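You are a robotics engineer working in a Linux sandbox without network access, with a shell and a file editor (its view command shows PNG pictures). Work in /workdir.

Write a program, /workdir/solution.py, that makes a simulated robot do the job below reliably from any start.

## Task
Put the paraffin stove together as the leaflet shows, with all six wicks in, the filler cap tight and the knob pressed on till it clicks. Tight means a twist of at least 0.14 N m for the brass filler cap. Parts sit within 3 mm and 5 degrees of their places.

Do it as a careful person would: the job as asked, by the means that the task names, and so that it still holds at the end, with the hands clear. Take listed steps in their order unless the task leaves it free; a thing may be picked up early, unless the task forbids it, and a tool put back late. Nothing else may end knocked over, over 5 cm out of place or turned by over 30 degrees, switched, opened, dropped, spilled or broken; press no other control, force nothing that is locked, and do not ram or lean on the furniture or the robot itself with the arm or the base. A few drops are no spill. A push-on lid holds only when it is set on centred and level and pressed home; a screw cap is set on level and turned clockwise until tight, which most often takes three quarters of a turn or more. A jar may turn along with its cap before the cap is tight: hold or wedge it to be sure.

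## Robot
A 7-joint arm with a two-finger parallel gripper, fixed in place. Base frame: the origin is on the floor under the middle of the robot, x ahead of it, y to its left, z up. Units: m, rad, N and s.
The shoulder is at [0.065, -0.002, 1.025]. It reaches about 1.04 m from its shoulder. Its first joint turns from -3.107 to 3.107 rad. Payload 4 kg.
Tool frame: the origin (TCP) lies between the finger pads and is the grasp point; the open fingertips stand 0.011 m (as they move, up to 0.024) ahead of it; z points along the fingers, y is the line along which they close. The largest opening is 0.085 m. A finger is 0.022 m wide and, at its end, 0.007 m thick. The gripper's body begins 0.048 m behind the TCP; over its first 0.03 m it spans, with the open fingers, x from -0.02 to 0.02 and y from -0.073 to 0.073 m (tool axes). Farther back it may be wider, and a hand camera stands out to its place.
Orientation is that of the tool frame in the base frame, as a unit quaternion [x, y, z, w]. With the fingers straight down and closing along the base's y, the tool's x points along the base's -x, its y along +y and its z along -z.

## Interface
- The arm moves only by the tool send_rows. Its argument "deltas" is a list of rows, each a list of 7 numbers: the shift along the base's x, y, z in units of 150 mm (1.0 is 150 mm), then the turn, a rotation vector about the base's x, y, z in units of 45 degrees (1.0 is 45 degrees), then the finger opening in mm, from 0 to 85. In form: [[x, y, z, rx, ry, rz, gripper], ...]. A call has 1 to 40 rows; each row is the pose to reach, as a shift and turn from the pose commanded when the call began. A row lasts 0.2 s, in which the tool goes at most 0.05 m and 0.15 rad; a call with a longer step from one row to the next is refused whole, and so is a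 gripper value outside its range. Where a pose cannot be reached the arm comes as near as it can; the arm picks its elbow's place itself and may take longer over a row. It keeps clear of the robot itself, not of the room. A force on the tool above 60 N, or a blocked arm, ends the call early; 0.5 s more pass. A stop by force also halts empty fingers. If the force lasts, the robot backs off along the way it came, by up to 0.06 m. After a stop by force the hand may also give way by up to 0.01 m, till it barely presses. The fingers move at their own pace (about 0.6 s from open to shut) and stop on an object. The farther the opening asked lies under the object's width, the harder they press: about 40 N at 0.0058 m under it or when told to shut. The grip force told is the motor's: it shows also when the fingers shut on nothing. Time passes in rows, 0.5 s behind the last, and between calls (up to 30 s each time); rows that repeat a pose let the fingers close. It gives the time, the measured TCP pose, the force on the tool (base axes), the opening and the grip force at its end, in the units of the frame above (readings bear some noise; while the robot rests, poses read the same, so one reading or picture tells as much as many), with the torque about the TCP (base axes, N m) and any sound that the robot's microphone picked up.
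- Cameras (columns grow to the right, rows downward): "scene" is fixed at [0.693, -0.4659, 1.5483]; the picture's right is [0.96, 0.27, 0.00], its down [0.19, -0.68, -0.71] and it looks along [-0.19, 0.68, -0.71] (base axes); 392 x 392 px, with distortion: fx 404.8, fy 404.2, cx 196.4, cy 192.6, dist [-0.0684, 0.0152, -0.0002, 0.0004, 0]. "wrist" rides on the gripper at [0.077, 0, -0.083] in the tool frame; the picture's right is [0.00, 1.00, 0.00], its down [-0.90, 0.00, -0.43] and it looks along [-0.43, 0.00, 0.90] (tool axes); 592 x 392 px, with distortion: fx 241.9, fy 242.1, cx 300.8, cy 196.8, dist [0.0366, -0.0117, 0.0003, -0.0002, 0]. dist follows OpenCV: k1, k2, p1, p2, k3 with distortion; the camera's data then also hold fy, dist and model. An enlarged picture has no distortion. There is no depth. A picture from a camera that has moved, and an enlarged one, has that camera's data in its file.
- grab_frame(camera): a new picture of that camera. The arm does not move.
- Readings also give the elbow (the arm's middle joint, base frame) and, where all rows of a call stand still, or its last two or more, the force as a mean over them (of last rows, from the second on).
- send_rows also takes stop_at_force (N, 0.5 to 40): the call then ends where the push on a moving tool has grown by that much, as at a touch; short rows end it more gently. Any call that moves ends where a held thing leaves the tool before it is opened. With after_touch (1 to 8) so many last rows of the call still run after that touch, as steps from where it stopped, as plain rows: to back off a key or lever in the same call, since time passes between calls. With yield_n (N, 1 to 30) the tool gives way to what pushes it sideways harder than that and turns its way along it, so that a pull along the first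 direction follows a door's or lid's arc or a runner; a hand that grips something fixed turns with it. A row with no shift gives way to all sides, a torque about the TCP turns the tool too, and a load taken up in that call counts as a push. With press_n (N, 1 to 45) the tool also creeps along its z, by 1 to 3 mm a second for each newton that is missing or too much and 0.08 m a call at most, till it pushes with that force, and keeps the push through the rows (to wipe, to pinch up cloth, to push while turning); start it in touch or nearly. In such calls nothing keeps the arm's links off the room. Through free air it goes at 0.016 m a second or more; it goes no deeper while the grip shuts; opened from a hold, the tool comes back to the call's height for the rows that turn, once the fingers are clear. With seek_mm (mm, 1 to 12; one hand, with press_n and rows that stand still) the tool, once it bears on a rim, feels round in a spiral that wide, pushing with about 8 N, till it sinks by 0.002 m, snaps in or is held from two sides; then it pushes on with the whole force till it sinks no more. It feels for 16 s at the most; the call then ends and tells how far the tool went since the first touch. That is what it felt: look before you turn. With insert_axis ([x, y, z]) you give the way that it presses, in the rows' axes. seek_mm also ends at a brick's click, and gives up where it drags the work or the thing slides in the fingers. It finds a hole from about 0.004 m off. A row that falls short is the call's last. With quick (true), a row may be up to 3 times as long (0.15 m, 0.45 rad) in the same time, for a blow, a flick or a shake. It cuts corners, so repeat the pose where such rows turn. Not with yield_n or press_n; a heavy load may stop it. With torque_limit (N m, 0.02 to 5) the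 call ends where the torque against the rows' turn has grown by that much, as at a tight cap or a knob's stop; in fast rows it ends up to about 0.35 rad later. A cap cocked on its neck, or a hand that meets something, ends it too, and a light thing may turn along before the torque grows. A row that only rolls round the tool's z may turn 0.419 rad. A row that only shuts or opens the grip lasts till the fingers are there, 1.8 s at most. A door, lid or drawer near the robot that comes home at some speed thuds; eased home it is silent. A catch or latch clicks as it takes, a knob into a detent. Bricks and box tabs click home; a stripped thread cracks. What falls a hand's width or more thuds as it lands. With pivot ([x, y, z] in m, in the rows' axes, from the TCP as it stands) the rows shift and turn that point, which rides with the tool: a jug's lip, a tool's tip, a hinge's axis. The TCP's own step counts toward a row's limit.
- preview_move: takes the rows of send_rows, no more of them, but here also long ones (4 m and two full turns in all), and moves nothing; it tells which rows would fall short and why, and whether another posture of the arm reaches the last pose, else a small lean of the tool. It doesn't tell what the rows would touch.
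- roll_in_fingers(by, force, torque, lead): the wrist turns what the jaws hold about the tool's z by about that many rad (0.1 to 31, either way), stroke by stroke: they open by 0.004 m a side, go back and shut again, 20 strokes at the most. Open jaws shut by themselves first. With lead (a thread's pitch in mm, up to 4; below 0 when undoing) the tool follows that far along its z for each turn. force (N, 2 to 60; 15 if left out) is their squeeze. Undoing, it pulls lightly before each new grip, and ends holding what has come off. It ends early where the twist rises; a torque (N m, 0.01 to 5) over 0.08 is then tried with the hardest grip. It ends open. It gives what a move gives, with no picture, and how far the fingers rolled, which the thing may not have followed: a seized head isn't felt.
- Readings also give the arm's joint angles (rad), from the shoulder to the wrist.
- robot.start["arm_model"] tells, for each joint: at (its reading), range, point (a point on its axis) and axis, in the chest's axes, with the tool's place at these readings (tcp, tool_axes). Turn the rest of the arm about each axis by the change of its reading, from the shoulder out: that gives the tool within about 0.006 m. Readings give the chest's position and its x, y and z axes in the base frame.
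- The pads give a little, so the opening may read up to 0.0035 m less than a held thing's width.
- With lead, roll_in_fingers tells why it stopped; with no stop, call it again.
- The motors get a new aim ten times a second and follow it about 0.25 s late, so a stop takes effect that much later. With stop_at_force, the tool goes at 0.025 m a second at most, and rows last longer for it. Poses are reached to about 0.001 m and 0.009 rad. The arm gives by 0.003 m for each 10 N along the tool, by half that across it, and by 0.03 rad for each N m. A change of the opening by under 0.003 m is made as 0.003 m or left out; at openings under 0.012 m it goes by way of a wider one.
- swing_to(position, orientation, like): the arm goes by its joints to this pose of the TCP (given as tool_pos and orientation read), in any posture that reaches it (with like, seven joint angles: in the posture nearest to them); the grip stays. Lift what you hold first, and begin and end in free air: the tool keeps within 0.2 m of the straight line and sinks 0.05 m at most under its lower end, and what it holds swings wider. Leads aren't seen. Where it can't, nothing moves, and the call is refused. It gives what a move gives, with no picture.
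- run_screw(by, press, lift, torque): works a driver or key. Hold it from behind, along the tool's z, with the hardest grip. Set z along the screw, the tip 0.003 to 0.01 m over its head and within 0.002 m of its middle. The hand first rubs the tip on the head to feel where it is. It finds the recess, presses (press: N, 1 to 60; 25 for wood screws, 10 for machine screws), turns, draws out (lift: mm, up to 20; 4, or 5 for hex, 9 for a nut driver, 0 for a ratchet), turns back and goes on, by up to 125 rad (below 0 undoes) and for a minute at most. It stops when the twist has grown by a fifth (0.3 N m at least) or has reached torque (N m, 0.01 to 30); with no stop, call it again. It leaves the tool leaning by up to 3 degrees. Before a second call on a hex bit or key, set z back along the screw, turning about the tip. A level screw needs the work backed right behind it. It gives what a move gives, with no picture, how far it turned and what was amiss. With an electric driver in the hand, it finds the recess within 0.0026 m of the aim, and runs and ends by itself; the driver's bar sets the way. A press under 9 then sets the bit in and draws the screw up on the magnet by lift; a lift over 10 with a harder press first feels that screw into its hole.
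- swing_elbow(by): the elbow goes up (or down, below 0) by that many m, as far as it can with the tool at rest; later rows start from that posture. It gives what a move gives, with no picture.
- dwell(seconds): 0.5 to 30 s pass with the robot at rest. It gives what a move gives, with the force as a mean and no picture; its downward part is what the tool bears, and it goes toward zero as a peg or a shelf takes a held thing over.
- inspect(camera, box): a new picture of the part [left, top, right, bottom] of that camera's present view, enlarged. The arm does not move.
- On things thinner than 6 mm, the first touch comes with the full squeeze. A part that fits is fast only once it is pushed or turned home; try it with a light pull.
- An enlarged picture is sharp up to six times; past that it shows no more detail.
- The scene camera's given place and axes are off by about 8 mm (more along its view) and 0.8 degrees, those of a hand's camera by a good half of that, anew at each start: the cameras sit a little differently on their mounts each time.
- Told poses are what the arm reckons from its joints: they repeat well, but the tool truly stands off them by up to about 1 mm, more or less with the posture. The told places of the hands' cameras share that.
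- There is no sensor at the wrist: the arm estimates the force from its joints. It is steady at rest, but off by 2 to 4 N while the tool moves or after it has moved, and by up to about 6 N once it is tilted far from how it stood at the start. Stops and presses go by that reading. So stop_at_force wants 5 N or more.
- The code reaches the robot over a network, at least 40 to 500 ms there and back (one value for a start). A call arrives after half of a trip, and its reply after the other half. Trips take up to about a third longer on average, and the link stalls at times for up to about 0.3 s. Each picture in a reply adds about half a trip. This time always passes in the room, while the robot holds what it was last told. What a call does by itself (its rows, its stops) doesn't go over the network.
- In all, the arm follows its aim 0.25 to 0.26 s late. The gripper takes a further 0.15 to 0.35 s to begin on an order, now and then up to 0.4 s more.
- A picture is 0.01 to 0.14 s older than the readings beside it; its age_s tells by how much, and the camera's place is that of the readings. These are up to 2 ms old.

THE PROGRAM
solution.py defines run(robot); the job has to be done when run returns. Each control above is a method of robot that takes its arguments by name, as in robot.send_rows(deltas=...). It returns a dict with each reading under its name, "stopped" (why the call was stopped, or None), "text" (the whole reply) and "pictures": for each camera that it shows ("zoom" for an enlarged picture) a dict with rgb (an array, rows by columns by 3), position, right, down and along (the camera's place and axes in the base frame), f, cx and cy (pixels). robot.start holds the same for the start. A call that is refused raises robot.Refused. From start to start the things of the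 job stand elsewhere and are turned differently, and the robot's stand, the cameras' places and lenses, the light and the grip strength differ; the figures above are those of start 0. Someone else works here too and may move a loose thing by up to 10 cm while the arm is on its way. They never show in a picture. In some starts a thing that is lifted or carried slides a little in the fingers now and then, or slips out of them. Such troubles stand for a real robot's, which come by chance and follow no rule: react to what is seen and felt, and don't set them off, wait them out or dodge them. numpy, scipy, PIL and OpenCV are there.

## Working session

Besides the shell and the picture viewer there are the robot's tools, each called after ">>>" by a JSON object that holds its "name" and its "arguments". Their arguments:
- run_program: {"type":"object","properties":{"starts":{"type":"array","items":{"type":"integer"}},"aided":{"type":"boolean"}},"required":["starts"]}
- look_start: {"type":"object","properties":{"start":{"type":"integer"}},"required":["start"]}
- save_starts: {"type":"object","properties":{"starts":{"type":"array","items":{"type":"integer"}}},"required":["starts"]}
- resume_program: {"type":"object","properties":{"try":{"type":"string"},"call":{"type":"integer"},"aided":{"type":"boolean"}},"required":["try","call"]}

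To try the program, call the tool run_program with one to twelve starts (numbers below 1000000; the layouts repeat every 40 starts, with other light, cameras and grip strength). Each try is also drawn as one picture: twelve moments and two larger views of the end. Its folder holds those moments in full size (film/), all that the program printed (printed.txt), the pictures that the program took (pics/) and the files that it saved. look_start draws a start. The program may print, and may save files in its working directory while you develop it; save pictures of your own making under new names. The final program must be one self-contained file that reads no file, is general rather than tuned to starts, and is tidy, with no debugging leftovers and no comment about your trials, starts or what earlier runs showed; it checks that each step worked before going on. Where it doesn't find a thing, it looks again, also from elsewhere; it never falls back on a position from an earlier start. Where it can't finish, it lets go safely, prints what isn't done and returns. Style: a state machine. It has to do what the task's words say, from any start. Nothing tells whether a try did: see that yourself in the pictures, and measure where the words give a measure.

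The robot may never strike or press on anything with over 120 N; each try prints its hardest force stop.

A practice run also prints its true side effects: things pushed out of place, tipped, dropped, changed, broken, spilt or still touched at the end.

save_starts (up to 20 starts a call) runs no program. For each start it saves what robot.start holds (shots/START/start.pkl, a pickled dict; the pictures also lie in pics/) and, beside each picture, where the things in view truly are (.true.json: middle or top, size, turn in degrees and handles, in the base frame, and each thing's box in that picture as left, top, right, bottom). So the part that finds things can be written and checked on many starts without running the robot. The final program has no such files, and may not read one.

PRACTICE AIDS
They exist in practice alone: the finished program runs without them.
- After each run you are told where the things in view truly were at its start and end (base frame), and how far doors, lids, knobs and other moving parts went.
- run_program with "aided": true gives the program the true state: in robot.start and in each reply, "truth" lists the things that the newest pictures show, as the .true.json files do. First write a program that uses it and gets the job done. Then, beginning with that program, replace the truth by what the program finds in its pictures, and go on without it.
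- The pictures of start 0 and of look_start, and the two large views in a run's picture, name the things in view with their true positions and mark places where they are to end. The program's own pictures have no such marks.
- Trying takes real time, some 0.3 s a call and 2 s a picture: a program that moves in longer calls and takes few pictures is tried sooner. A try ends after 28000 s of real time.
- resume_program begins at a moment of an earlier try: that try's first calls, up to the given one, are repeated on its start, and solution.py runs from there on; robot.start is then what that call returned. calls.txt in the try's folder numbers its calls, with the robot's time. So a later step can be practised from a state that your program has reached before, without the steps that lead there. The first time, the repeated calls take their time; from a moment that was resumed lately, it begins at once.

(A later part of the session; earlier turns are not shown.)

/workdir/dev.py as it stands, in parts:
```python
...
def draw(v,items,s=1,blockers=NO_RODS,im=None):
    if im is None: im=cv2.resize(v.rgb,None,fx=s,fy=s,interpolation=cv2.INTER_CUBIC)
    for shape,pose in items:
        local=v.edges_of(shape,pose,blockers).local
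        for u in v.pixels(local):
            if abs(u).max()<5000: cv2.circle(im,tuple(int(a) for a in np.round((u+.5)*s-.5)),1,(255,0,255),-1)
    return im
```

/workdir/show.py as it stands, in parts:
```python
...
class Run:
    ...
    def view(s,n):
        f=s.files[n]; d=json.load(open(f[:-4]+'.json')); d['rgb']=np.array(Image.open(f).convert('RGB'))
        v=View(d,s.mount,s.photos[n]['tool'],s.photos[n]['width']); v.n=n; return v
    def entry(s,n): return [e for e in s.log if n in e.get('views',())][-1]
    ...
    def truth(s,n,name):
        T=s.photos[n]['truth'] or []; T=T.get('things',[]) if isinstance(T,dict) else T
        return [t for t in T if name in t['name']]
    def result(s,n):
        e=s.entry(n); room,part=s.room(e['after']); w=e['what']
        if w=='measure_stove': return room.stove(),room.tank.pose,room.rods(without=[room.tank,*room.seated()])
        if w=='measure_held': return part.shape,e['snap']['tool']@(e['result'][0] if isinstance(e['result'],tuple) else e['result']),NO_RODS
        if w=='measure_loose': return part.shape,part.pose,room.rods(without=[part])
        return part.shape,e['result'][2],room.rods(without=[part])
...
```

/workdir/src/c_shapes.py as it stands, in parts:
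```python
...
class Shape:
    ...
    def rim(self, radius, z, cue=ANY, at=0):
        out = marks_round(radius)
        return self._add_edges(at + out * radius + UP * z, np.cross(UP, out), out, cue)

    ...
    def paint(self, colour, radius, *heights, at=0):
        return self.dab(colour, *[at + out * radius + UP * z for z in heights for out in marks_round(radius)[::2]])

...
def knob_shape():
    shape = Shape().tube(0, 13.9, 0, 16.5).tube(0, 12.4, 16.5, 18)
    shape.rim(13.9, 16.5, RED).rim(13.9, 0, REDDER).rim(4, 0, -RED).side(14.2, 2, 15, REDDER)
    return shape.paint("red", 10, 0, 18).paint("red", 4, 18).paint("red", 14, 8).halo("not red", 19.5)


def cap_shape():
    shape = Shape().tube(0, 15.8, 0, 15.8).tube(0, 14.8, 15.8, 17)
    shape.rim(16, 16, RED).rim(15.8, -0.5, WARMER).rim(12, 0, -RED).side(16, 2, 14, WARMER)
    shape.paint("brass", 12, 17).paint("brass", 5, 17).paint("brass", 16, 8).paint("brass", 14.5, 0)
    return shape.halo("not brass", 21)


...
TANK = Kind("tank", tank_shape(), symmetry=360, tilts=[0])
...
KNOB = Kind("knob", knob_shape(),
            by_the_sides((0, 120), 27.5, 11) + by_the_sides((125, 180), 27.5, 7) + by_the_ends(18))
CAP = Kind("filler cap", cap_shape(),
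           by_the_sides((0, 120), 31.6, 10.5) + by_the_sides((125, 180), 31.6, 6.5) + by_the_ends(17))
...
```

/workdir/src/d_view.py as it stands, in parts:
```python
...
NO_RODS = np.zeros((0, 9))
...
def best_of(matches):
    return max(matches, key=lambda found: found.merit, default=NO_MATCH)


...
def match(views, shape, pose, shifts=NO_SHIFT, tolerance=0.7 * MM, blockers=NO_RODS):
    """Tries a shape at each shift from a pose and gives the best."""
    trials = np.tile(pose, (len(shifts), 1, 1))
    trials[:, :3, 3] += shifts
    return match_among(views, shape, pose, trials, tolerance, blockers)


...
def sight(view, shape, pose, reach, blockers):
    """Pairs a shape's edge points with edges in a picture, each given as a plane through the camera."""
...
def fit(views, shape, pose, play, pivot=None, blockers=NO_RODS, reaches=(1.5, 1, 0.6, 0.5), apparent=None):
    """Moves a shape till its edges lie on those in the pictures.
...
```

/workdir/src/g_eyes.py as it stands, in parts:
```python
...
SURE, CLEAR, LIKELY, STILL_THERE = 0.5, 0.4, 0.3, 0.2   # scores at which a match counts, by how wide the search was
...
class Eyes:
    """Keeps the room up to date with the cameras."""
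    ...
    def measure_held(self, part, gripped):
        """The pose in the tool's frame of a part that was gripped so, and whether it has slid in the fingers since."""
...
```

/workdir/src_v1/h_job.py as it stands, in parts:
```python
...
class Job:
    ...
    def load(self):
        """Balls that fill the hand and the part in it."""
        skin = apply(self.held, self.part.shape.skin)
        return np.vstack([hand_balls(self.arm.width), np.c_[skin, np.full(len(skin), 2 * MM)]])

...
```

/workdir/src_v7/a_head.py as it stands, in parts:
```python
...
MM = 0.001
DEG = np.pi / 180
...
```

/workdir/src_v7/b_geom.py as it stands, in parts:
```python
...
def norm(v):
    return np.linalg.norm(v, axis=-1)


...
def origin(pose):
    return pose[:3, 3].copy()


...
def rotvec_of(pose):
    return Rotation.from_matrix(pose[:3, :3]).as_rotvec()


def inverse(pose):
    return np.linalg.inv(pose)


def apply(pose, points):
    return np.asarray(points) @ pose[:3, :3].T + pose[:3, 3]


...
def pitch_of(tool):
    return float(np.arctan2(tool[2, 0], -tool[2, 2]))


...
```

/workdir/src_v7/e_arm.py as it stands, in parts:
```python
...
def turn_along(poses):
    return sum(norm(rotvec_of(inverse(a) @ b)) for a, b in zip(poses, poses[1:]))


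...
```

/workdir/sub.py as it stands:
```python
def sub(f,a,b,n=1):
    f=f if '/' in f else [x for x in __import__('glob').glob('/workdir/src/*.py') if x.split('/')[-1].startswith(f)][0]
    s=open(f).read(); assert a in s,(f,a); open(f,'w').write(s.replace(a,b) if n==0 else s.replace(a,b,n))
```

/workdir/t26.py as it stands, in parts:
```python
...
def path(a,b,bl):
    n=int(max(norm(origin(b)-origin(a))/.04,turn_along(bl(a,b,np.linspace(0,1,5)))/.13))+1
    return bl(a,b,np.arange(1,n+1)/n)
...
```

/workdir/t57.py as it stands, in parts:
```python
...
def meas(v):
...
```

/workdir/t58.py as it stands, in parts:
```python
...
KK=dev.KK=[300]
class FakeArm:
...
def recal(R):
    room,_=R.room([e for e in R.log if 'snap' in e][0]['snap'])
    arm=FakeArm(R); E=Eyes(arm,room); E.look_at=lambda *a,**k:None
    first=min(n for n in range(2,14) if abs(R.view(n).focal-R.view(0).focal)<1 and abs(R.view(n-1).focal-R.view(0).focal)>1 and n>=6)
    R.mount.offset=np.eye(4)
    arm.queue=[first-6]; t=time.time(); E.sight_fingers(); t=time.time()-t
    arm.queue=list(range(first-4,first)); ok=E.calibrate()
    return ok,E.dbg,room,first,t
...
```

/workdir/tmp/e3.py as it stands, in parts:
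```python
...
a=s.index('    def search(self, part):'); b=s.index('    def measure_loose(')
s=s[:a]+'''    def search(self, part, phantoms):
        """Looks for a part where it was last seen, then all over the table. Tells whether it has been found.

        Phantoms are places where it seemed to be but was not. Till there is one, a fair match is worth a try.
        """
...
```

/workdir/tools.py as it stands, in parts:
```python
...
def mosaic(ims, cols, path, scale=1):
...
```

```bash
cd /workdir && cat > t59.py <<'EOF'
from t58 import *
for d in sorted(glob.glob('runs/'+sys.argv[1]+'_start*')):
    run=d.split('/')[-1]
    try: R=Run(run)
    except Exception: continue
    out=[]
    for K in (0,10,50,300):
        KK[0]=K; fs=[]
        f0=dev.fit
        def spy(*a,**k):
            r=f0(*a,**k)
            if k.get('apparent'): fs.append(([match([v],TANK.shape,r.pose).score for v in a[0]],R.mount.offset.copy(),r.pose))
            return r
        dev.fit=spy
        try: ok,dbg,room,first,t=recal(R)
        except Exception as ex: print(run,ex); break
        finally: dev.fit=f0
        R.mount.offset=fs[0][1]; m=t57.meas(R.view(first))
        out.append('min %.2f z %.1f y %.2f sp %.2f z %.2f'%(min(fs[0][0]),fs[0][2][2,3]*1e3-740,(m[0]+m[1]+m[4]+m[5])/4,(m[0]+m[1]-m[4]-m[5])/4,(m[2]+m[6])/2))
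    print(run,' | '.join(out))
EOF
(python t59.py '02[78]' > tmp/a.txt &  python t59.py '02[456]' > tmp/b.txt; wait); cat tmp/a.txt tmp/b.txt
```

```text
027_start42 min 0.65 z 0.4 y 0.75 sp -0.62 z -1.00 | min 0.64 z 0.0 y -0.11 sp 0.01 z -0.22 | min 0.64 z 0.1 y -0.12 sp 0.03 z -0.21 | min 0.61 z 0.8 y -0.12 sp 0.02 z -0.20
027_start45 min 0.66 z 1.0 y 0.92 sp 0.10 z 0.19 | min 0.66 z 0.9 y -0.01 sp -0.10 z 0.11 | min 0.66 z 0.9 y -0.02 sp -0.12 z 0.12 | min 0.65 z 0.9 y -0.03 sp -0.12 z 0.12
027_start47 min 0.67 z 0.0 y -0.37 sp 0.43 z 1.44 | min 0.66 z 0.3 y -0.09 sp 0.34 z 0.87 | min 0.66 z 0.3 y -0.08 sp 0.33 z 0.84 | min 0.53 z 0.3 y -0.06 sp 0.33 z 0.86
027_start51 min 0.66 z 0.0 y 0.80 sp -0.62 z -1.06 | min 0.66 z -0.3 y -0.00 sp 0.16 z 0.15 | min 0.65 z -0.2 y -0.01 sp 0.18 z 0.15 | min 0.63 z 0.2 y -0.01 sp 0.19 z 0.15
027_start53 min 0.69 z 0.4 y 0.46 sp 0.44 z 0.71 | min 0.69 z 0.4 y 0.00 sp 0.24 z 0.59 | min 0.68 z 0.4 y -0.01 sp 0.21 z 0.58 | min 0.68 z 0.5 y -0.02 sp 0.21 z 0.57
027_start58 min 0.69 z 0.4 y 1.18 sp 0.09 z 0.29 | min 0.64 z 0.4 y -0.33 sp 0.08 z 0.37 | min 0.62 z 0.4 y -0.35 sp 0.09 z 0.40 | min 0.60 z 0.7 y -0.35 sp 0.09 z 0.39
028_start80 min 0.70 z 1.3 y -0.25 sp -0.42 z -1.53 | min 0.72 z 0.5 y 0.43 sp 0.06 z 0.01 | min 0.72 z 0.4 y 0.43 sp 0.07 z 0.02 | min 0.71 z 0.4 y 0.43 sp 0.07 z 0.02
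028_start81 min 0.69 z 0.1 y 1.03 sp -0.21 z -0.28 | min 0.68 z -0.0 y 0.15 sp -0.02 z 0.14 | min 0.67 z -0.0 y 0.16 sp -0.01 z 0.14 | min 0.65 z -0.2 y 0.13 sp -0.01 z 0.17
028_start82 min 0.70 z 1.2 y 0.95 sp -0.10 z -0.06 | min 0.70 z 1.3 y -0.15 sp 0.30 z 0.04 | min 0.70 z 1.4 y -0.14 sp 0.33 z 0.02 | min 0.70 z 1.6 y -0.14 sp 0.33 z 0.02
028_start83 min 0.68 z -0.3 y -0.84 sp -0.08 z 0.08 | min 0.68 z -0.4 y 0.00 sp -0.16 z 0.19 | min 0.65 z -0.4 y 0.01 sp -0.17 z 0.20 | min 0.65 z -0.3 y 0.01 sp -0.17 z 0.19
028_start84 min 0.69 z 0.3 y -1.91 sp 0.44 z 0.36 | min 0.68 z 0.6 y -0.73 sp -0.12 z -0.28 | min 0.67 z 0.6 y -0.73 sp -0.14 z -0.28 | min 0.67 z 0.7 y -0.72 sp -0.14 z -0.26
028_start85 min 0.64 z -0.3 y 0.62 sp 0.46 z 1.20 | min 0.62 z 0.2 y 0.08 sp -0.15 z 0.03 | min 0.62 z 0.3 y 0.06 sp -0.14 z 0.01 | min 0.55 z 0.9 y 0.06 sp -0.14 z 0.01
028_start86 min 0.66 z 0.3 y 0.64 sp 0.04 z -0.48 | min 0.67 z 0.3 y 0.04 sp -0.05 z -0.56 | min 0.67 z 0.3 y 0.04 sp -0.05 z -0.53 | min 0.68 z 0.5 y 0.04 sp -0.06 z -0.54
028_start87 min 0.70 z -0.0 y 0.85 sp -0.98 z -1.26 | min 0.70 z -0.4 y 0.12 sp -0.25 z 0.07 | min 0.69 z -0.3 y 0.12 sp -0.23 z 0.06 | min 0.64 z 0.4 y 0.12 sp -0.22 z 0.06
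028_start88 min 0.63 z 0.3 y 1.15 sp 0.39 z 0.78 | min 0.60 z 0.4 y -0.26 sp 0.27 z 0.42 | min 0.58 z 0.4 y -0.27 sp 0.27 z 0.49 | min 0.58 z 0.5 y -0.27 sp 0.27 z 0.46
028_start95 min 0.71 z 0.3 y 0.26 sp -0.15 z 0.29 | min 0.70 z 0.2 y -0.00 sp 0.21 z 0.71 | min 0.70 z 0.3 y 0.00 sp 0.23 z 0.69 | min 0.70 z 0.6 y 0.01 sp 0.23 z 0.66
028_start96 min 0.65 z 0.4 y 2.23 sp -0.38 z -0.54 | min 0.64 z 0.2 y -0.06 sp 0.01 z 0.07 | min 0.62 z 0.3 y -0.06 sp 0.02 z 0.12 | min 0.61 z 0.8 y -0.07 sp 0.02 z 0.12
028_start97 min 0.72 z 0.0 y 1.00 sp 0.40 z 0.59 | min 0.70 z 0.2 y -0.08 sp 0.17 z 0.25 | min 0.68 z 0.2 y -0.10 sp 0.16 z 0.24 | min 0.67 z 0.2 y -0.11 sp 0.16 z 0.24
024_start10 min 0.70 z 0.0 y 0.63 sp 0.38 z 0.32 | min 0.66 z -0.1 y 0.06 sp 0.02 z 0.29 | min 0.64 z -0.2 y 0.04 sp 0.01 z 0.30 | min 0.64 z -0.4 y 0.04 sp -0.00 z 0.31
024_start12 min 0.70 z 1.0 y -0.60 sp -0.17 z -0.27 | min 0.69 z 0.5 y -0.11 sp 0.09 z 0.63 | min 0.69 z 0.5 y -0.10 sp 0.08 z 0.66 | min 0.69 z 0.5 y -0.09 sp 0.09 z 0.69
024_start14 min 0.68 z 0.3 y 1.61 sp 0.66 z 0.68 | min 0.61 z 0.2 y -0.10 sp 0.33 z 0.99 | min 0.59 z 0.2 y -0.13 sp 0.32 z 0.98 | min 0.39 z 0.4 y -0.14 sp 0.31 z 1.02
024_start15 min 0.69 z 0.8 y 0.09 sp -0.23 z -0.60 | min 0.68 z 0.4 y 0.03 sp 0.18 z 0.28 | min 0.68 z 0.5 y 0.04 sp 0.19 z 0.29 | min 0.68 z 0.6 y 0.04 sp 0.19 z 0.29
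025_start10 min 0.69 z -0.8 y 0.62 sp -0.12 z 0.31 | min 0.68 z -0.8 y 0.10 sp -0.26 z 0.22 | min 0.67 z -0.7 y 0.07 sp -0.25 z 0.21 | min 0.66 z -0.6 y 0.07 sp -0.26 z 0.22
025_start11 min 0.67 z 0.0 y -0.64 sp 0.07 z 0.10 | min 0.65 z 0.0 y 0.36 sp 0.21 z 0.37 | min 0.64 z 0.2 y 0.36 sp 0.22 z 0.38 | min 0.60 z 1.1 y 0.38 sp 0.20 z 0.37
025_start12 min 0.71 z 1.3 y 0.00 sp 0.11 z -0.61 | min 0.69 z 0.8 y -0.07 sp 0.11 z 0.08 | min 0.69 z 0.8 y -0.08 sp 0.11 z 0.14 | min 0.70 z 0.9 y -0.08 sp 0.10 z 0.16
025_start13 min 0.68 z 0.1 y 0.72 sp -0.10 z 0.53 | min 0.69 z 0.3 y -0.05 sp 0.08 z 0.40 | min 0.68 z 0.3 y -0.05 sp 0.09 z 0.37 | min 0.68 z 0.6 y -0.05 sp 0.08 z 0.36
025_start14 min 0.67 z 0.2 y 1.47 sp 0.52 z 0.15 | min 0.63 z 0.1 y 0.04 sp 0.13 z -0.06 | min 0.61 z 0.4 y 0.00 sp 0.13 z -0.06 | min 0.36 z 0.8 y 0.02 sp 0.12 z -0.04
025_start9 min 0.71 z -0.0 y 0.58 sp 1.09 z 2.33 | min 0.69 z 0.7 y -0.02 sp 0.15 z 0.40 | min 0.68 z 0.6 y -0.03 sp 0.13 z 0.43 | min 0.67 z 0.4 y -0.04 sp 0.13 z 0.42
026_start16 min 0.68 z 0.2 y -1.22 sp -0.10 z 0.56 | min 0.66 z 0.5 y -0.42 sp -0.14 z 0.05 | min 0.66 z 0.5 y -0.41 sp -0.13 z 0.02 | min 0.65 z 0.5 y -0.40 sp -0.13 z 0.02
026_start17 min 0.73 z 0.3 y -0.12 sp 0.03 z 0.18 | min 0.74 z 0.4 y 0.17 sp 0.16 z 0.22 | min 0.74 z 0.4 y 0.17 sp 0.16 z 0.21 | min 0.74 z 0.4 y 0.17 sp 0.17 z 0.21
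026_start18 min 0.67 z 0.6 y 1.50 sp 0.38 z 0.68 | min 0.66 z 0.7 y 0.13 sp 0.29 z 0.53 | min 0.63 z 0.7 y 0.09 sp 0.29 z 0.53 | min 0.63 z 0.7 y 0.10 sp 0.28 z 0.52
026_start19 min 0.73 z 0.0 y 1.01 sp 0.61 z 1.79 | min 0.70 z 0.4 y -0.33 sp 0.34 z 0.93 | min 0.70 z 0.4 y -0.36 sp 0.34 z 0.95 | min 0.70 z 0.6 y -0.35 sp 0.34 z 0.90
```

```bash
cd /workdir && cat > t60.py <<'EOF'
from t58 import *
for run in ('028_start84','028_start80','026_start19','028_start81'):
    R=Run(run); print(run)
    for n in range(0,20):
        v=R.view(n)
        if abs(v.focal-R.view(0).focal)<1:
            m=t57.meas(v); c=inverse(v.tool)@v.told
            print(n,'w %.1f'%(v.width*1e3),m,'y %.2f z %.2f'%((m[0]+m[1]+m[4]+m[5])/4,(m[2]+m[6])/2),origin(c)*1e3,rotvec_of(c)/DEG)
EOF
python t60.py
```

```text
028_start84
0 w 85.1 [-0.17 -0.82  0.54 -2.19 -2.16 -1.61  1.27 -1.95] y -1.19 z 0.91 [ 77.7   -0.65 -83.29] [-20.06 -20.01  88.42]
6 w 85.1 [-1.14 -1.84 -0.04 -2.87 -2.65 -2.07  0.76 -2.52] y -1.92 z 0.36 [ 77.22  -1.29 -83.63] [-19.97 -19.96  88.46]
9 w 85.1 [-0.97 -1.6   0.92 -1.87 -2.65 -2.09  1.54 -1.79] y -1.83 z 1.23 [ 77.48  -1.33 -82.83] [-20.03 -20.02  88.37]
12 w 85.1 [-0.81 -1.54  0.36 -2.66 -2.26 -1.63  1.04 -1.25] y -1.56 z 0.70 [ 77.24  -1.14 -83.1 ] [-20.07 -19.99  88.37]
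15 w 85.1 [-0.73 -1.45  0.38 -2.37 -2.31 -1.72  1.16 -1.37] y -1.55 z 0.77 [ 77.23  -1.09 -83.24] [-20.01 -19.91  88.42]
028_start80
0 w 85.1 [-0.63 -1.52 -1.52 -4.61 -0.8   0.08 -1.03 -4.31] y -0.72 z -1.27 [ 76.97  -0.95 -83.04] [-19.95 -19.82  88.43]
6 w 85.1 [-0.21 -1.15 -1.82 -4.97 -0.27  0.61 -1.24 -4.19] y -0.26 z -1.53 [ 77.    -0.47 -83.09] [-20.06 -19.86  88.5 ]
9 w 85.1 [-0.45 -1.34 -1.74 -4.86 -0.57  0.3  -1.04  2.05] y -0.51 z -1.39 [ 77.03  -0.67 -83.07] [-20.01 -19.91  88.49]
12 w 85.1 [-0.23 -1.17 -2.   -5.19 -0.49  0.41 -1.44  1.24] y -0.37 z -1.72 [ 77.03  -0.55 -83.45] [-19.99 -19.84  88.48]
15 w 85.1 [-0.22 -1.16 -1.74 -0.24 -0.57  0.34 -1.31 -4.09] y -0.40 z -1.53 [ 77.26  -0.56 -83.3 ] [-20.01 -19.96  88.41]
026_start19
0 w 85.1 [ 2.13  1.4   1.42 -1.6   0.6   1.39  0.88 -2.2 ] y 1.38 z 1.15 [ 77.09   0.47 -83.16] [-20.03 -19.91  88.36]
6 w 85.1 [ 1.99  1.25  1.98 -0.89  0.02  0.8   1.6  -1.32] y 1.01 z 1.79 [ 77.38   0.06 -82.78] [-20.05 -19.87  88.36]
9 w 85.1 [ 2.05  1.24  1.61 -1.2   0.01  0.81  1.39 -1.34] y 1.02 z 1.50 [ 77.38   0.2  -83.14] [-20.04 -19.87  88.46]
12 w 85.1 [ 2.12  1.4   1.98 -0.84 -0.1   0.68  1.33 -1.38] y 1.02 z 1.66 [ 77.56   0.3  -83.16] [-19.94 -19.96  88.39]
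15 w 85.1 [ 2.16  1.46  1.97 -0.87 -0.01  0.79  1.41 -1.45] y 1.10 z 1.69 [ 77.59   0.18 -83.02] [-20.04 -19.95  88.32]
028_start81
0 w 85.3 [ 1.18  0.23 -0.17 -3.34  0.6   1.55  0.01 -3.16] y 0.89 z -0.08 [ 76.69   0.87 -83.34] [-19.89 -19.9   88.33]
6 w 85.3 [ 1.3   0.31 -0.38  0.86  0.74  1.72 -0.18 -3.4 ] y 1.02 z -0.28 [ 76.72   1.26 -83.46] [-19.86 -20.01  88.4 ]
9 w 85.3 [ 0.81 -0.14 -0.6  -3.76  0.13  1.07 -0.38 -0.44] y 0.47 z -0.49 [ 76.93   0.41 -83.69] [-20.03 -19.98  88.32]
12 w 85.3 [ 0.76 -0.14 -0.2  -3.38  0.28  1.22 -0.1  -3.29] y 0.53 z -0.15 [ 76.78   0.5  -83.28] [-19.97 -19.99  88.29]
15 w 85.3 [ 0.93  0.08  0.17 -3.01  0.03  0.93  0.42 -2.59] y 0.49 z 0.29 [ 77.11   0.28 -83.09] [-20.07 -19.92  88.31]
```

```bash
cd /workdir && cat > t60.py <<'EOF'
from t58 import *
for run in ('028_start84','028_start80','026_start19','028_start81'):
    R=Run(run); print(run, origin(R.d['cam'])*1e3, rotvec_of(R.d['cam'])/DEG)
    C=[]
    for n in range(0,200):
        v=R.view(n); c=inverse(v.tool)@v.told; C.append(origin(c)*1e3)
    print(np.mean(C,0),np.std(C,0))
print(json.load(open(R.files[3][:-4]+'.json')))
EOF
python t60.py; grep -n -m5 -A3 inspect runs/028_start81/calls.txt | cut -c1-250; ls runs/028_start81; cat start0/pics/000_wrist.json
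```

```text
028_start84 [ 77.2   0.7 -83.2] [-20.01 -20.04  88.44]
4:4 8.0 s inspect
5:5 11.0 s inspect
6-6 13.8 s send_rows
7-7 15.6 s send_rows
8:8 15.9 s inspect
9-9 20.5 s send_rows
10-10 22.2 s swing_elbow
11:11 22.5 s inspect
12-12 27.4 s send_rows
13:13 27.8 s inspect
14-14 32.7 s send_rows
15-15 35.1 s swing_elbow
16-16 35.4 s inspect
calls.txt
film
film.png
log.pkl
pics
printed.txt
solution.py
{"position": [0.1258, 0.4129, 1.0871], "right": [-0.0002, 1.0, -0.001], "down": [0.9029, 0.0006, 0.4301], "along": [0.4301, -0.0008, -0.9029], "f": 241.9, "cx": 300.8, "cy": 196.8, "fy": 242.1, "dist": [0.0366, -0.0117, 0.0003, -0.0002, 0], "model": "radial", "age_s": 0.025}Traceback (most recent call last):
  File "/workdir/t60.py", line 6, in <module>
    v=R.view(n); c=inverse(v.tool)@v.told; C.append(origin(c)*1e3)
  File "/workdir/show.py", line 9, in view
    f=s.files[n]; d=json.load(open(f[:-4]+'.json')); d['rgb']=np.array(Image.open(f).convert('RGB'))
      ~~~~~~~^^^
IndexError: list index out of range
```

```bash
cd /workdir && cat > t60.py <<'EOF'
from t58 import *
for run in ('028_start84','028_start80','026_start19','028_start81','028_start96','028_start85','028_start86'):
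    R=Run(run); print(run, origin(R.d['cam'])*1e3, rotvec_of(R.d['cam'])/DEG)
    C=[];H=[]
    for n in range(0,180):
        v=R.view(n); c=inverse(v.tool)@v.told; C.append(np.r_[origin(c)*1e3,rotvec_of(c)/DEG]); H.append(v.width<.08)
    C=np.array(C);H=np.array(H)
    print('   ',np.mean(C,0),np.std(C,0), np.std(C[H],0))
    if run=='028_start84': print(C[20:50,:3].T)
print(json.load(open(R.files[3][:-4]+'.json')))
EOF
python t60.py; ls shots | head; python - <<'EOF'
import pickle,numpy as np,glob
from scipy.spatial.transform import Rotation as Ro
for f in sorted(glob.glob('/workdir/shots/*/start.pkl'))[:20]:
    s=pickle.load(open(f,'rb')); R=Ro.from_quat(s['orientation']).as_matrix(); w=s['pictures']['wrist']
    print(f.split('/')[-2],np.round((np.array(w['position'])-s['tool_pos'])@R*1e3,1), s['tool_pos'], s['gripper_width'])
EOF
```

```text
028_start84 [ 77.2   0.7 -83.2] [-20.01 -20.04  88.44]
    [ 77.09  -0.79 -83.39 -19.98 -19.96  88.47] [0.39 0.32 0.31 0.06 0.05 0.05] [0.4  0.29 0.3  0.06 0.05 0.05]
[[ 76.64  76.74  77.21  77.18  77.18  76.98  76.91  76.92  77.4   77.5   77.5   76.35  76.32  76.39  77.05  77.08  77.08  77.24  76.86  77.22  77.07  77.15  77.17
   77.17  77.04  77.07  77.07  77.04  76.02  76.02]
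 [ -1.19  -0.9   -0.73  -0.64  -0.64  -0.88  -0.93  -0.92  -0.85  -0.89  -0.89  -0.57  -0.47  -0.55  -0.86  -0.94  -0.94  -0.89  -0.95  -1.25  -0.38  -0.76  -0.62
   -0.62  -0.66  -0.66  -0.66  -1.04   0.34   0.34]
 [-83.5  -83.2  -83.87 -83.97 -83.97 -83.51 -83.62 -83.72 -83.34 -83.12 -83.12 -83.3  -83.49 -83.59 -83.22 -83.11 -83.11 -83.49 -83.49 -82.77 -83.26 -83.22 -83.11
  -83.11 -83.58 -83.78 -83.78 -82.91 -83.06 -83.06]]
028_start80 [ 77.3    0.52 -83.1 ] [-20.08 -20.01  88.48]
    [ 76.94  -0.51 -83.28 -19.99 -19.92  88.44] [0.27 0.28 0.31 0.06 0.06 0.05] [0.28 0.28 0.31 0.06 0.06 0.05]
026_start19 [ 76.5   0.2 -83. ] [-20.06 -20.02  88.37]
    [ 77.32   0.23 -83.13 -19.99 -19.94  88.4 ] [0.32 0.34 0.24 0.07 0.05 0.05] [0.33 0.34 0.25 0.07 0.05 0.05]
028_start81 [ 76.47  -0.5  -83.25] [-20.02 -20.01  88.41]
    [ 76.83   0.73 -83.35 -19.95 -19.98  88.33] [0.37 0.37 0.33 0.06 0.07 0.05] [0.38 0.36 0.34 0.06 0.08 0.06]
028_start96 [ 77.3  -0.3 -83.3] [-19.92 -19.99  88.46]
    [ 76.51   0.1  -83.37 -20.04 -20.    88.46] [0.36 0.49 0.26 0.07 0.09 0.08] [0.37 0.5  0.27 0.07 0.09 0.08]
028_start85 [ 76.33  -0.25 -83.05] [-19.94 -19.95  88.41]
    [ 77.4    0.44 -83.27 -20.01 -20.    88.39] [0.31 0.37 0.28 0.06 0.07 0.05] [0.31 0.36 0.28 0.06 0.08 0.05]
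028_start86 [ 76.8    0.52 -83.4 ] [-19.9  -19.97  88.4 ]
    [ 77.37  -0.16 -83.17 -19.99 -20.07  88.39] [0.24 0.31 0.25 0.06 0.06 0.05] [0.24 0.3  0.25 0.06 0.06 0.05]
{'position': [0.5024, 0.2543, 1.0576], 'right': [0.8734, 0.487, -0.0019], 'down': [0.4714, -0.8461, -0.249], 'along': [-0.1229, 0.2166, -0.9685], 'f': 498.3, 'cx': 301.4, 'cy': 266.7, 'age_s': 0.025}
0
1
10
11
12
13
14
15
16
17
0 [ 78.1   0.1 -83.3] [0.2039, 0.4128, 1.0038] 0.0852
1 [ 77.5  -1.1 -83.2] [0.2007, 0.3185, 1.1021] 0.0851
10 [ 75.9   0.1 -83.5] [0.0642, 0.3704, 1.101] 0.0851
11 [ 77.4   0.  -83.3] [0.3602, 0.2899, 1.0438] 0.0853
12 [ 77.2   0.5 -83.5] [0.3569, 0.2894, 1.108] 0.0853
13 [ 77.3  -0.1 -83.5] [0.4969, -0.0338, 1.0832] 0.0853
14 [ 76.2  -0.6 -83.4] [0.4142, 0.2003, 1.0518] 0.0851
15 [ 77.5   0.1 -83.4] [0.4388, 0.1369, 1.0549] 0.0852
16 [ 76.7   0.7 -83.1] [0.1628, 0.4301, 1.0416] 0.0853
17 [ 76.6   0.5 -83.1] [0.279, 0.3703, 1.0157] 0.0851
18 [ 76.4   0.2 -83.3] [0.4772, -0.0103, 1.0421] 0.0851
19 [ 76.5   0.2 -83. ] [0.3521, 0.2958, 1.0208] 0.0851
2 [ 76.2   0.2 -83.4] [0.1878, 0.3915, 1.0881] 0.0853
3 [ 76.4   0.3 -83.4] [0.2489, 0.3866, 1.0505] 0.0851
4 [ 76.   -0.1 -83.2] [0.4784, 0.1553, 1.0659] 0.0851
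5 [ 76.2  -0.2 -83.2] [0.1109, 0.4452, 1.0745] 0.0852
6 [ 76.9  -0.4 -83.1] [0.4369, 0.1429, 1.0544] 0.0853
7 [ 77.6   0.6 -83.4] [0.4499, 0.0878, 1.0998] 0.0851
8 [ 77.6  -0.2 -83. ] [0.387, 0.2481, 1.1126] 0.0851
9 [ 76.3  -0.1 -83.3] [0.4401, -0.0007, 1.081] 0.0852
```

```bash
cd /workdir && python - <<'EOF'
import sys; sys.path.insert(0,'/workdir')
from sub import sub
sub('d_','''        self.anchor = None      # edges that ride with the camera: their points in its told frame, planes and weights
''','''        self.anchor = None      # edges of the hand in a picture: their points in the tool's frame, planes and weights
''')
sub('d_','''            if apparent and mount.anchor:
                points, planes, weights = mount.anchor
                local = apply(inverse(mount.offset), points)
                slopes = play * np.c_[0 * local, 0 * local, -planes, -np.cross(local, planes)]
                weighted = slopes.T * weights
                matrix, vector = matrix + weighted @ slopes, vector - weighted @ (local * planes).sum(1)
''','''                if apparent and mount.anchor:
                    points, planes, weights = mount.anchor
                    local = apply(to_camera @ view.tool, points)
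                    slopes = play * np.c_[np.zeros((len(points), 6)), -planes, -np.cross(local, planes)]
                    weighted = slopes.T * weights
                    matrix, vector = matrix + weighted @ slopes, vector - weighted @ (local * planes).sum(1)
''')
sub('g_','''            _, points, planes, weights = sight(view, strips, found.pose, 0.5 * MM, NO_RODS)
            arm.mount.anchor = apply(inverse(view.told) @ arm.tool, points), planes, KK[0] * weights
''','''            _, points, planes, weights = sight(view, strips, found.pose, 0.5 * MM, NO_RODS)
            arm.mount.anchor = points, planes, 2 * weights
''')
sub('g_',"for view in views) < 0.55:","for view in views) < 0.5:")
sub('c_','''.paint("dull", 23, 20, 40)''','''.paint("grey", 23, 20, 40)''')
EOF
cat > t61.py <<'EOF'
"""replay of measure_held with a new calibration: t61.py runglob [old]"""
from t58 import *
tot=0;ns=0; E2=[]
for d in sorted(glob.glob('runs/'+sys.argv[1]+'_start*' if '_' not in sys.argv[1] else 'runs/'+sys.argv[1])):
    run=d.split('/')[-1]
    try: R=Run(run)
    except Exception: continue
    if len(sys.argv)<3: recal(R)
    gripped=None
    for e in R.log:
        if e['what']=='approach': gripped=None
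        if e['what']!='measure_held': continue
        room,part=R.room(e['snap']); n=e['views'][0]
        first=gripped is None
        if first: gripped=e['args'][0]
        arm=FakeArm(R); v=R.view(n); arm.tool=v.tool; arm.width=v.width; arm.queue=[n]
        fs=[]; f0=dev.fit
        def spy(*a,**k): r=f0(*a,**k); fs.append(r); return r
        dev.fit=spy; held,slid=Eyes(arm,room).measure_held(part,gripped); dev.fit=f0
        TN={'knob':'red wick knob','filler cap':'brass filler cap','wick':'cotton wick','inner sleeve':'inner burner sleeve','outer sleeve':'outer burner sleeve','chimney':'green chimney','leg':'stove leg','top ring':'black top ring','pan support':'pan support'}
        T=R.truth(n,TN[part.kind.name]); c=apply(v.tool@held,part.shape.middle); c0=apply(v.tool@gripped,part.shape.middle)
        te=min([np.array(t['centre'])-c for t in T],key=norm)*1e3 if T else None
        te0=min([np.array(t['centre'])-c0 for t in T],key=norm)*1e3 if T else None
        tot+=1; ns+=slid
        if te is not None and norm(te)<30: E2.append(norm(te))
        if slid or (te is not None and 3.5<norm(te)<30): print(run,n,part.kind.name,' '.join('%.2f/%.0f'%(m.score,m.merit) for m in fs[:3]),'SLID'*slid,'change',(origin(v.tool@held)-origin(v.tool@gripped))*1e3,'%.1fdeg'%(turn_along([held,gripped])/DEG),'T-e',te,'T-gripped',te0)
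        if slid: gripped=held
print(tot,ns,'median err %.2f rms %.2f'%(np.median(E2),np.sqrt(np.mean(np.square(E2)))))
EOF
(timeout 560 python t61.py '028_start8[0-5]' > tmp/a.txt &  timeout 560 python t61.py '028_start[89][6-9]' > tmp/b.txt; wait); cat tmp/a.txt tmp/b.txt | sed 's/  */ /g'
```

```text
Traceback (most recent call last):
  File "/workdir/t61.py", line 26, in <module>
    if slid or (te is not None and 3.5<norm(te)<30): print(run,n,part.kind.name,' '.join('%.2f/%.0f'%(m.score,m.merit) for m in fs[:3]),'SLID'*slid,'change',(origin(v.tool@held)-origin(v.tool@gripped))*1e3,'%.1fdeg'%(turn_along([held,gripped])/DEG),'T-e',te,'T-gripped',te0)
                                                                                                                                        ~~~~~~^~~~~
TypeError: can't multiply sequence by non-int of type 'numpy.bool'
Traceback (most recent call last):
  File "/workdir/t61.py", line 26, in <module>
    if slid or (te is not None and 3.5<norm(te)<30): print(run,n,part.kind.name,' '.join('%.2f/%.0f'%(m.score,m.merit) for m in fs[:3]),'SLID'*slid,'change',(origin(v.tool@held)-origin(v.tool@gripped))*1e3,'%.1fdeg'%(turn_along([held,gripped])/DEG),'T-e',te,'T-gripped',te0)
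                                                                                                                                        ~~~~~~^~~~~
TypeError: can't multiply sequence by non-int of type 'numpy.bool'
```

```bash
cd /workdir && sed -i "s/'SLID'\*slid/'SLID'*int(slid)/" t61.py && (timeout 560 python t61.py '028_start8[0-5]' > tmp/a.txt &  timeout 560 python t61.py '028_start[89][6-9]' > tmp/b.txt; wait); cat tmp/a.txt tmp/b.txt | sed 's/  */ /g'
```

```text
028_start80 35 filler cap 0.46/16 0.38/12 0.73/28 SLID change [ 0.94 0.56 -1.97] 4.8deg T-e [ 0.58 -0.47 0.29] T-gripped [ 1.37 0.4 -1.68]
028_start80 128 inner sleeve 0.63/42 0.66/44 0.80/58 SLID change [ 0.1 -0.36 -2.06] 5.0deg T-e [0.74 0.89 0.9 ] T-gripped [ 0.81 0.71 -1.16]
028_start80 143 outer sleeve 0.54/47 0.54/47 0.77/71 SLID change [-0.67 0.12 -1.11] 3.6deg T-e [1.68 0.09 0.79] T-gripped [ 1.28 -0.3 -0.32]
028_start80 157 chimney 0.53/51 0.56/55 0.82/86 SLID change [ 0.83 0.47 -1.24] 3.7deg T-e [0.34 0.92 0.44] T-gripped [ 1.01 1.76 -0.8 ]
028_start80 195 leg 0.43/25 0.43/25 0.71/48 SLID change [ 0.43 0.1 -6.24] 5.2deg T-e [-0.45 2.14 2.42] T-gripped [-0.42 1.88 -3.8 ]
028_start80 210 top ring 0.10/-0 0.47/37 0.72/64 SLID change [ 4.5 7.32 -11.29] 6.6deg T-e [0.11 0.2 0.36] T-gripped [ 5.04 7.09 -10.96]
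028_start81 21 knob 0.60/10 0.60/10 0.62/16 SLID change [-0.71 -2.23 -8.08] 5.9deg T-e None T-gripped None
028_start81 127 chimney 0.51/50 0.55/54 0.68/70 SLID change [ 1.43 -1.31 -1.67] 1.6deg T-e [-0.44 0.37 1.28] T-gripped [ 0.52 -0.46 -0.39]
028_start83 31 filler cap 0.23/5 0.35/10 0.75/27 SLID change [ 0.5 0.17 -10.39] 7.0deg T-e [-0.05 -0.26 0.16] T-gripped [ 0.48 -0.94 -10.27]
028_start83 197 top ring 0.09/-0 0.39/23 0.69/56 SLID change [ 5.84 2.12 -12.19] 6.9deg T-e [-0.28 0.61 -0.05] T-gripped [ 5.49 3.48 -12.21]
028_start85 31 filler cap 0.60/19 0.57/16 0.71/23 change [ 0.71 0.63 -0.03] 0.2deg T-e [-2.29 -0.64 -3.98] T-gripped [-1.58 -0.04 -4.01]
028_start85 32 filler cap 0.40/11 0.41/12 0.60/20 SLID change [ 0.02 -0.69 -3.55] 6.0deg T-e [-1.05 0.46 0.23] T-gripped [-0.69 0.11 -3.31]
028_start85 125 outer sleeve 0.30/20 0.31/21 0.47/37 SLID change [ 1.23 -0.47 -1.74] 2.3deg T-e [-0.97 1.47 1.76] T-gripped [0.05 1.34 0.02]
028_start85 130 outer sleeve 0.54/45 0.55/47 0.69/61 SLID change [-0.63 0.39 2.01] 0.6deg T-e [-0.77 1.18 0.12] T-gripped [-1.27 1.47 2.13]
324 13 median err 1.20 rms 1.44
028_start88 176 top ring 0.08/-2 0.52/38 0.67/55 SLID change [ 2.64 7.04 -10.12] 5.9deg T-e [-0.63 0.21 0.45] T-gripped [ 2.56 7.19 -9.68]
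261 1 median err 0.90 rms 1.03
```

```bash
cd /workdir && cat > t62.py <<'EOF'
from t58 import *
ims=[]
for a in sys.argv[1:]:
    run,n=a.split(':'); n=int(n); R=Run(run); recal(R); e=R.entry(n); room,part=R.room(e['snap']); gripped=e['args'][0]
    arm=FakeArm(R); v=R.view(n); arm.tool=v.tool; arm.width=v.width; arm.queue=[n]
    fs=[]; f0=dev.fit
    def spy(*a,**k): r=f0(*a,**k); fs.append(r); return r
    dev.fit=spy; held,slid=Eyes(arm,room).measure_held(part,gripped); dev.fit=f0
    print(a,' '.join('%.2f/%.0f'%(m.score,m.merit) for m in fs),slid,origin(gripped)*1e3,origin(held)*1e3,pitch_of(v.tool)/DEG)
    ims+= [draw(v,[(part.shape,fs[1].pose)]),draw(v,[(part.shape,best_of(fs[2:]).pose)])]
mosaic(ims,2,'/workdir/tmp/show.png',1)
EOF
python t62.py 028_start81:21 024_start14:37
```

```text
028_start81:21 0.60/10 0.60/10 0.62/16 0.77/20 0.60/17 True [-10.97   0.05  27.73] [-16.51   1.51  33.88] 26.82876417123556
024_start14:37 0.62/10 0.73/16 0.79/25 0.70/21 0.74/20 False [-9.36 -0.09 28.52] [-8.38  0.36 29.2 ] 34.81681427633437
```

View /workdir/tmp/show.png

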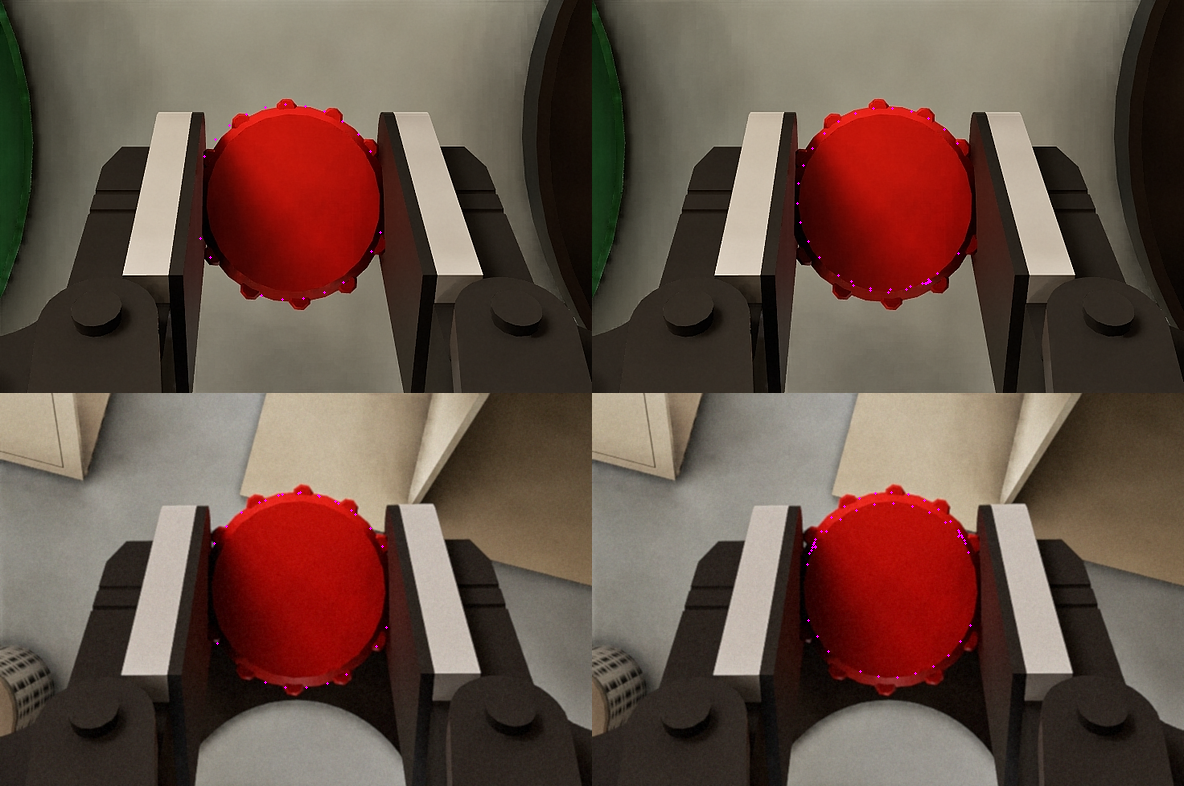

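```bash
cd /workdir && cat > t63.py <<'EOF'
from t58 import *
import copy
alt={KNOB:knob_shape().rim(12.4,18),CAP:cap_shape().rim(14.8,17)}
res={}
for d in sorted(glob.glob('runs/02[678]_start*')):
    run=d.split('/')[-1]
    try: R=Run(run)
    except Exception: continue
    for e in R.log:
        if e['what'] not in ('measure_loose','measure_seated','confirm','measure_held'): continue
        room,part=R.room(e['after'])
        if part is None or part.kind not in alt: continue
        try: sh,p,b=R.result(e['views'][0])
        except Exception: continue
        if p is None: continue
        V=[R.view(n) for n in e['views']]
        s=[fit(V,s_,p,(.5,.5,.5,1,1,0),blockers=b).score for s_ in (sh,alt[part.kind])]
        if s[0]>.4: res.setdefault((part.kind.name,e['what']),[]).append(s)
for k,v in sorted(res.items()): v=np.array(v); print(k,len(v),v.mean(0),np.percentile(v,10,axis=0),(v[:,1]/v[:,0]).min())
EOF
python t63.py
```

```text
('filler cap', 'confirm') 21 [0.76 0.75] [0.65 0.61] 0.8414219684961277
('filler cap', 'measure_held') 147 [0.67 0.63] [0.58 0.52] 0.6647376610396426
('filler cap', 'measure_loose') 96 [0.74 0.73] [0.68 0.54] 0.6529694929589174
('filler cap', 'measure_seated') 43 [0.73 0.69] [0.6  0.51] 0.6689450962730228
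('knob', 'confirm') 19 [0.74 0.72] [0.67 0.58] 0.7149680311697747
('knob', 'measure_held') 126 [0.66 0.59] [0.58 0.44] 0.5728343695985715
('knob', 'measure_loose') 88 [0.73 0.72] [0.68 0.52] 0.630909452977336
('knob', 'measure_seated') 21 [0.73 0.76] [0.69 0.71] 0.8621655301738507
```

```bash
cd /workdir && python - <<'EOF'
import sys; sys.path.insert(0,'/workdir')
from sub import sub
sub('g_','''        slid = [other for other in slid if other.score > STILL_THERE
''','''        farthest = 5 * MM if steady.score > 0.55 else np.inf
        slid = [other for other in slid if other.score > STILL_THERE
                and norm(apply(other.pose @ inverse(pose), origin(pads)) - origin(pads)) < farthest
''')
EOF
(timeout 575 python t61.py '027_start4*' > tmp/a.txt &  timeout 575 python t61.py '027_start5*' > tmp/b.txt; wait); cat tmp/a.txt tmp/b.txt | sed 's/  */ /g'
```

```text
027_start42 30 knob 0.19/3 0.27/7 0.75/26 SLID change [ 2.78 0.91 -0.13] 4.7deg T-e None T-gripped None
027_start42 73 filler cap 0.39/7 0.43/10 0.63/20 SLID change [-1.12 -0.9 -5.5 ] 19.3deg T-e [-1.44 1.21 2.93] T-gripped [-1.87 0.89 0.02]
027_start42 77 filler cap 0.68/22 0.74/23 0.67/22 change [-0.11 -0.22 -0.05] 0.4deg T-e [ 1.95 -3.17 1.18] T-gripped [ 1.82 -3.33 1.15]
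027_start42 367 leg 0.27/13 0.57/32 0.64/39 change [-2.53 10.7 2.03] 7.7deg T-e [ 1.72 -4.67 -1.3 ] T-gripped [ 1.07 -1.91 -0.67]
027_start42 368 leg 0.28/13 0.58/33 0.57/34 change [-2.13 9.53 2.78] 7.3deg T-e [ 1.54 -4.18 -1.04] T-gripped [ 1.07 -1.81 -0.17]
027_start45 54 knob 0.53/10 0.53/12 0.73/23 SLID change [-2.22 2.72 -6.41] 10.2deg T-e None T-gripped None
027_start45 84 filler cap 0.47/14 0.54/15 0.64/20 SLID change [ 4.45 -3.71 0.11] 20.7deg T-e [-2.13 -1.14 -0.17] T-gripped [ 0.11 -3.53 -0.07]
027_start47 71 filler cap 0.54/13 0.65/15 0.80/24 SLID change [ 4.21 -1.77 -3.8 ] 12.9deg T-e [-5.14 2. 4.79] T-gripped [-1.24 0.28 0.46]
027_start47 72 filler cap 0.79/25 0.76/24 0.76/24 change [-0.55 0.93 0.05] 0.5deg T-e [ 0.93 -4.03 6.64] T-gripped [ 0.43 -3.16 6.69]
027_start47 75 filler cap 0.78/25 0.74/23 0.78/26 change [-0.66 1.18 0.04] 0.4deg T-e [ 0.49 -4.42 7.73] T-gripped [-0.14 -3.29 7.77]
027_start47 78 filler cap 0.77/25 0.76/25 0.80/28 change [-0.72 1.06 0.04] 0.5deg T-e [ 0.16 -3.75 7.04] T-gripped [-0.51 -2.74 7.08]
027_start47 81 filler cap 0.76/24 0.74/23 0.78/27 change [-0.7 1.08 0.04] 0.5deg T-e [ 0.25 -4.01 6.5 ] T-gripped [-0.4 -2.98 6.54]
027_start47 84 filler cap 0.77/25 0.75/23 0.79/27 change [-0.54 1.17 0.04] 0.4deg T-e [ 0.56 -4.08 6.32] T-gripped [ 0.05 -2.96 6.36]
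027_start47 87 filler cap 0.41/11 0.76/25 0.79/27 change [-1.99 1.72 0.19] 5.4deg T-e [ 0.99 -4.06 6. ] T-gripped [-0.38 -2.6 6.2 ]
183 5 median err 1.16 rms 2.14
027_start51 64 knob 0.49/13 0.60/16 0.66/21 SLID change [-3.53 0.22 -3.17] 7.4deg T-e None T-gripped None
027_start51 89 knob 0.42/15 0.44/16 0.81/28 SLID change [-0.36 2.24 -0.01] 10.7deg T-e None T-gripped None
027_start51 110 knob 0.31/6 0.34/8 0.65/20 SLID change [ 1.24 -0.9 -2.41] 3.8deg T-e None T-gripped None
027_start51 171 wick 0.54/15 0.53/15 0.82/25 SLID change [-0.58 -0.7 -6.13] 1.7deg T-e [1.69 1.48 3.84] T-gripped [ 0.79 0.62 -2.29]
027_start51 331 leg 0.50/33 0.55/37 0.71/49 SLID change [ 0.41 -0.85 2.21] 3.8deg T-e [-0.5 1.51 -0.54] T-gripped [-0.13 0.67 1.67]
027_start51 389 top ring 0.21/8 0.36/22 0.62/47 SLID change [ -5.37 -2.02 -10.39] 5.6deg T-e [-0.51 2.28 0.35] T-gripped [-5.71 0.91 -9.97]
027_start58 150 outer sleeve 0.60/55 0.65/60 0.75/70 SLID change [ 0.99 0.2 -0.23] 3.2deg T-e [-0.46 0.67 0.23] T-gripped [ 0.83 0.79 -0. ]
196 7 median err 0.94 rms 1.09
```

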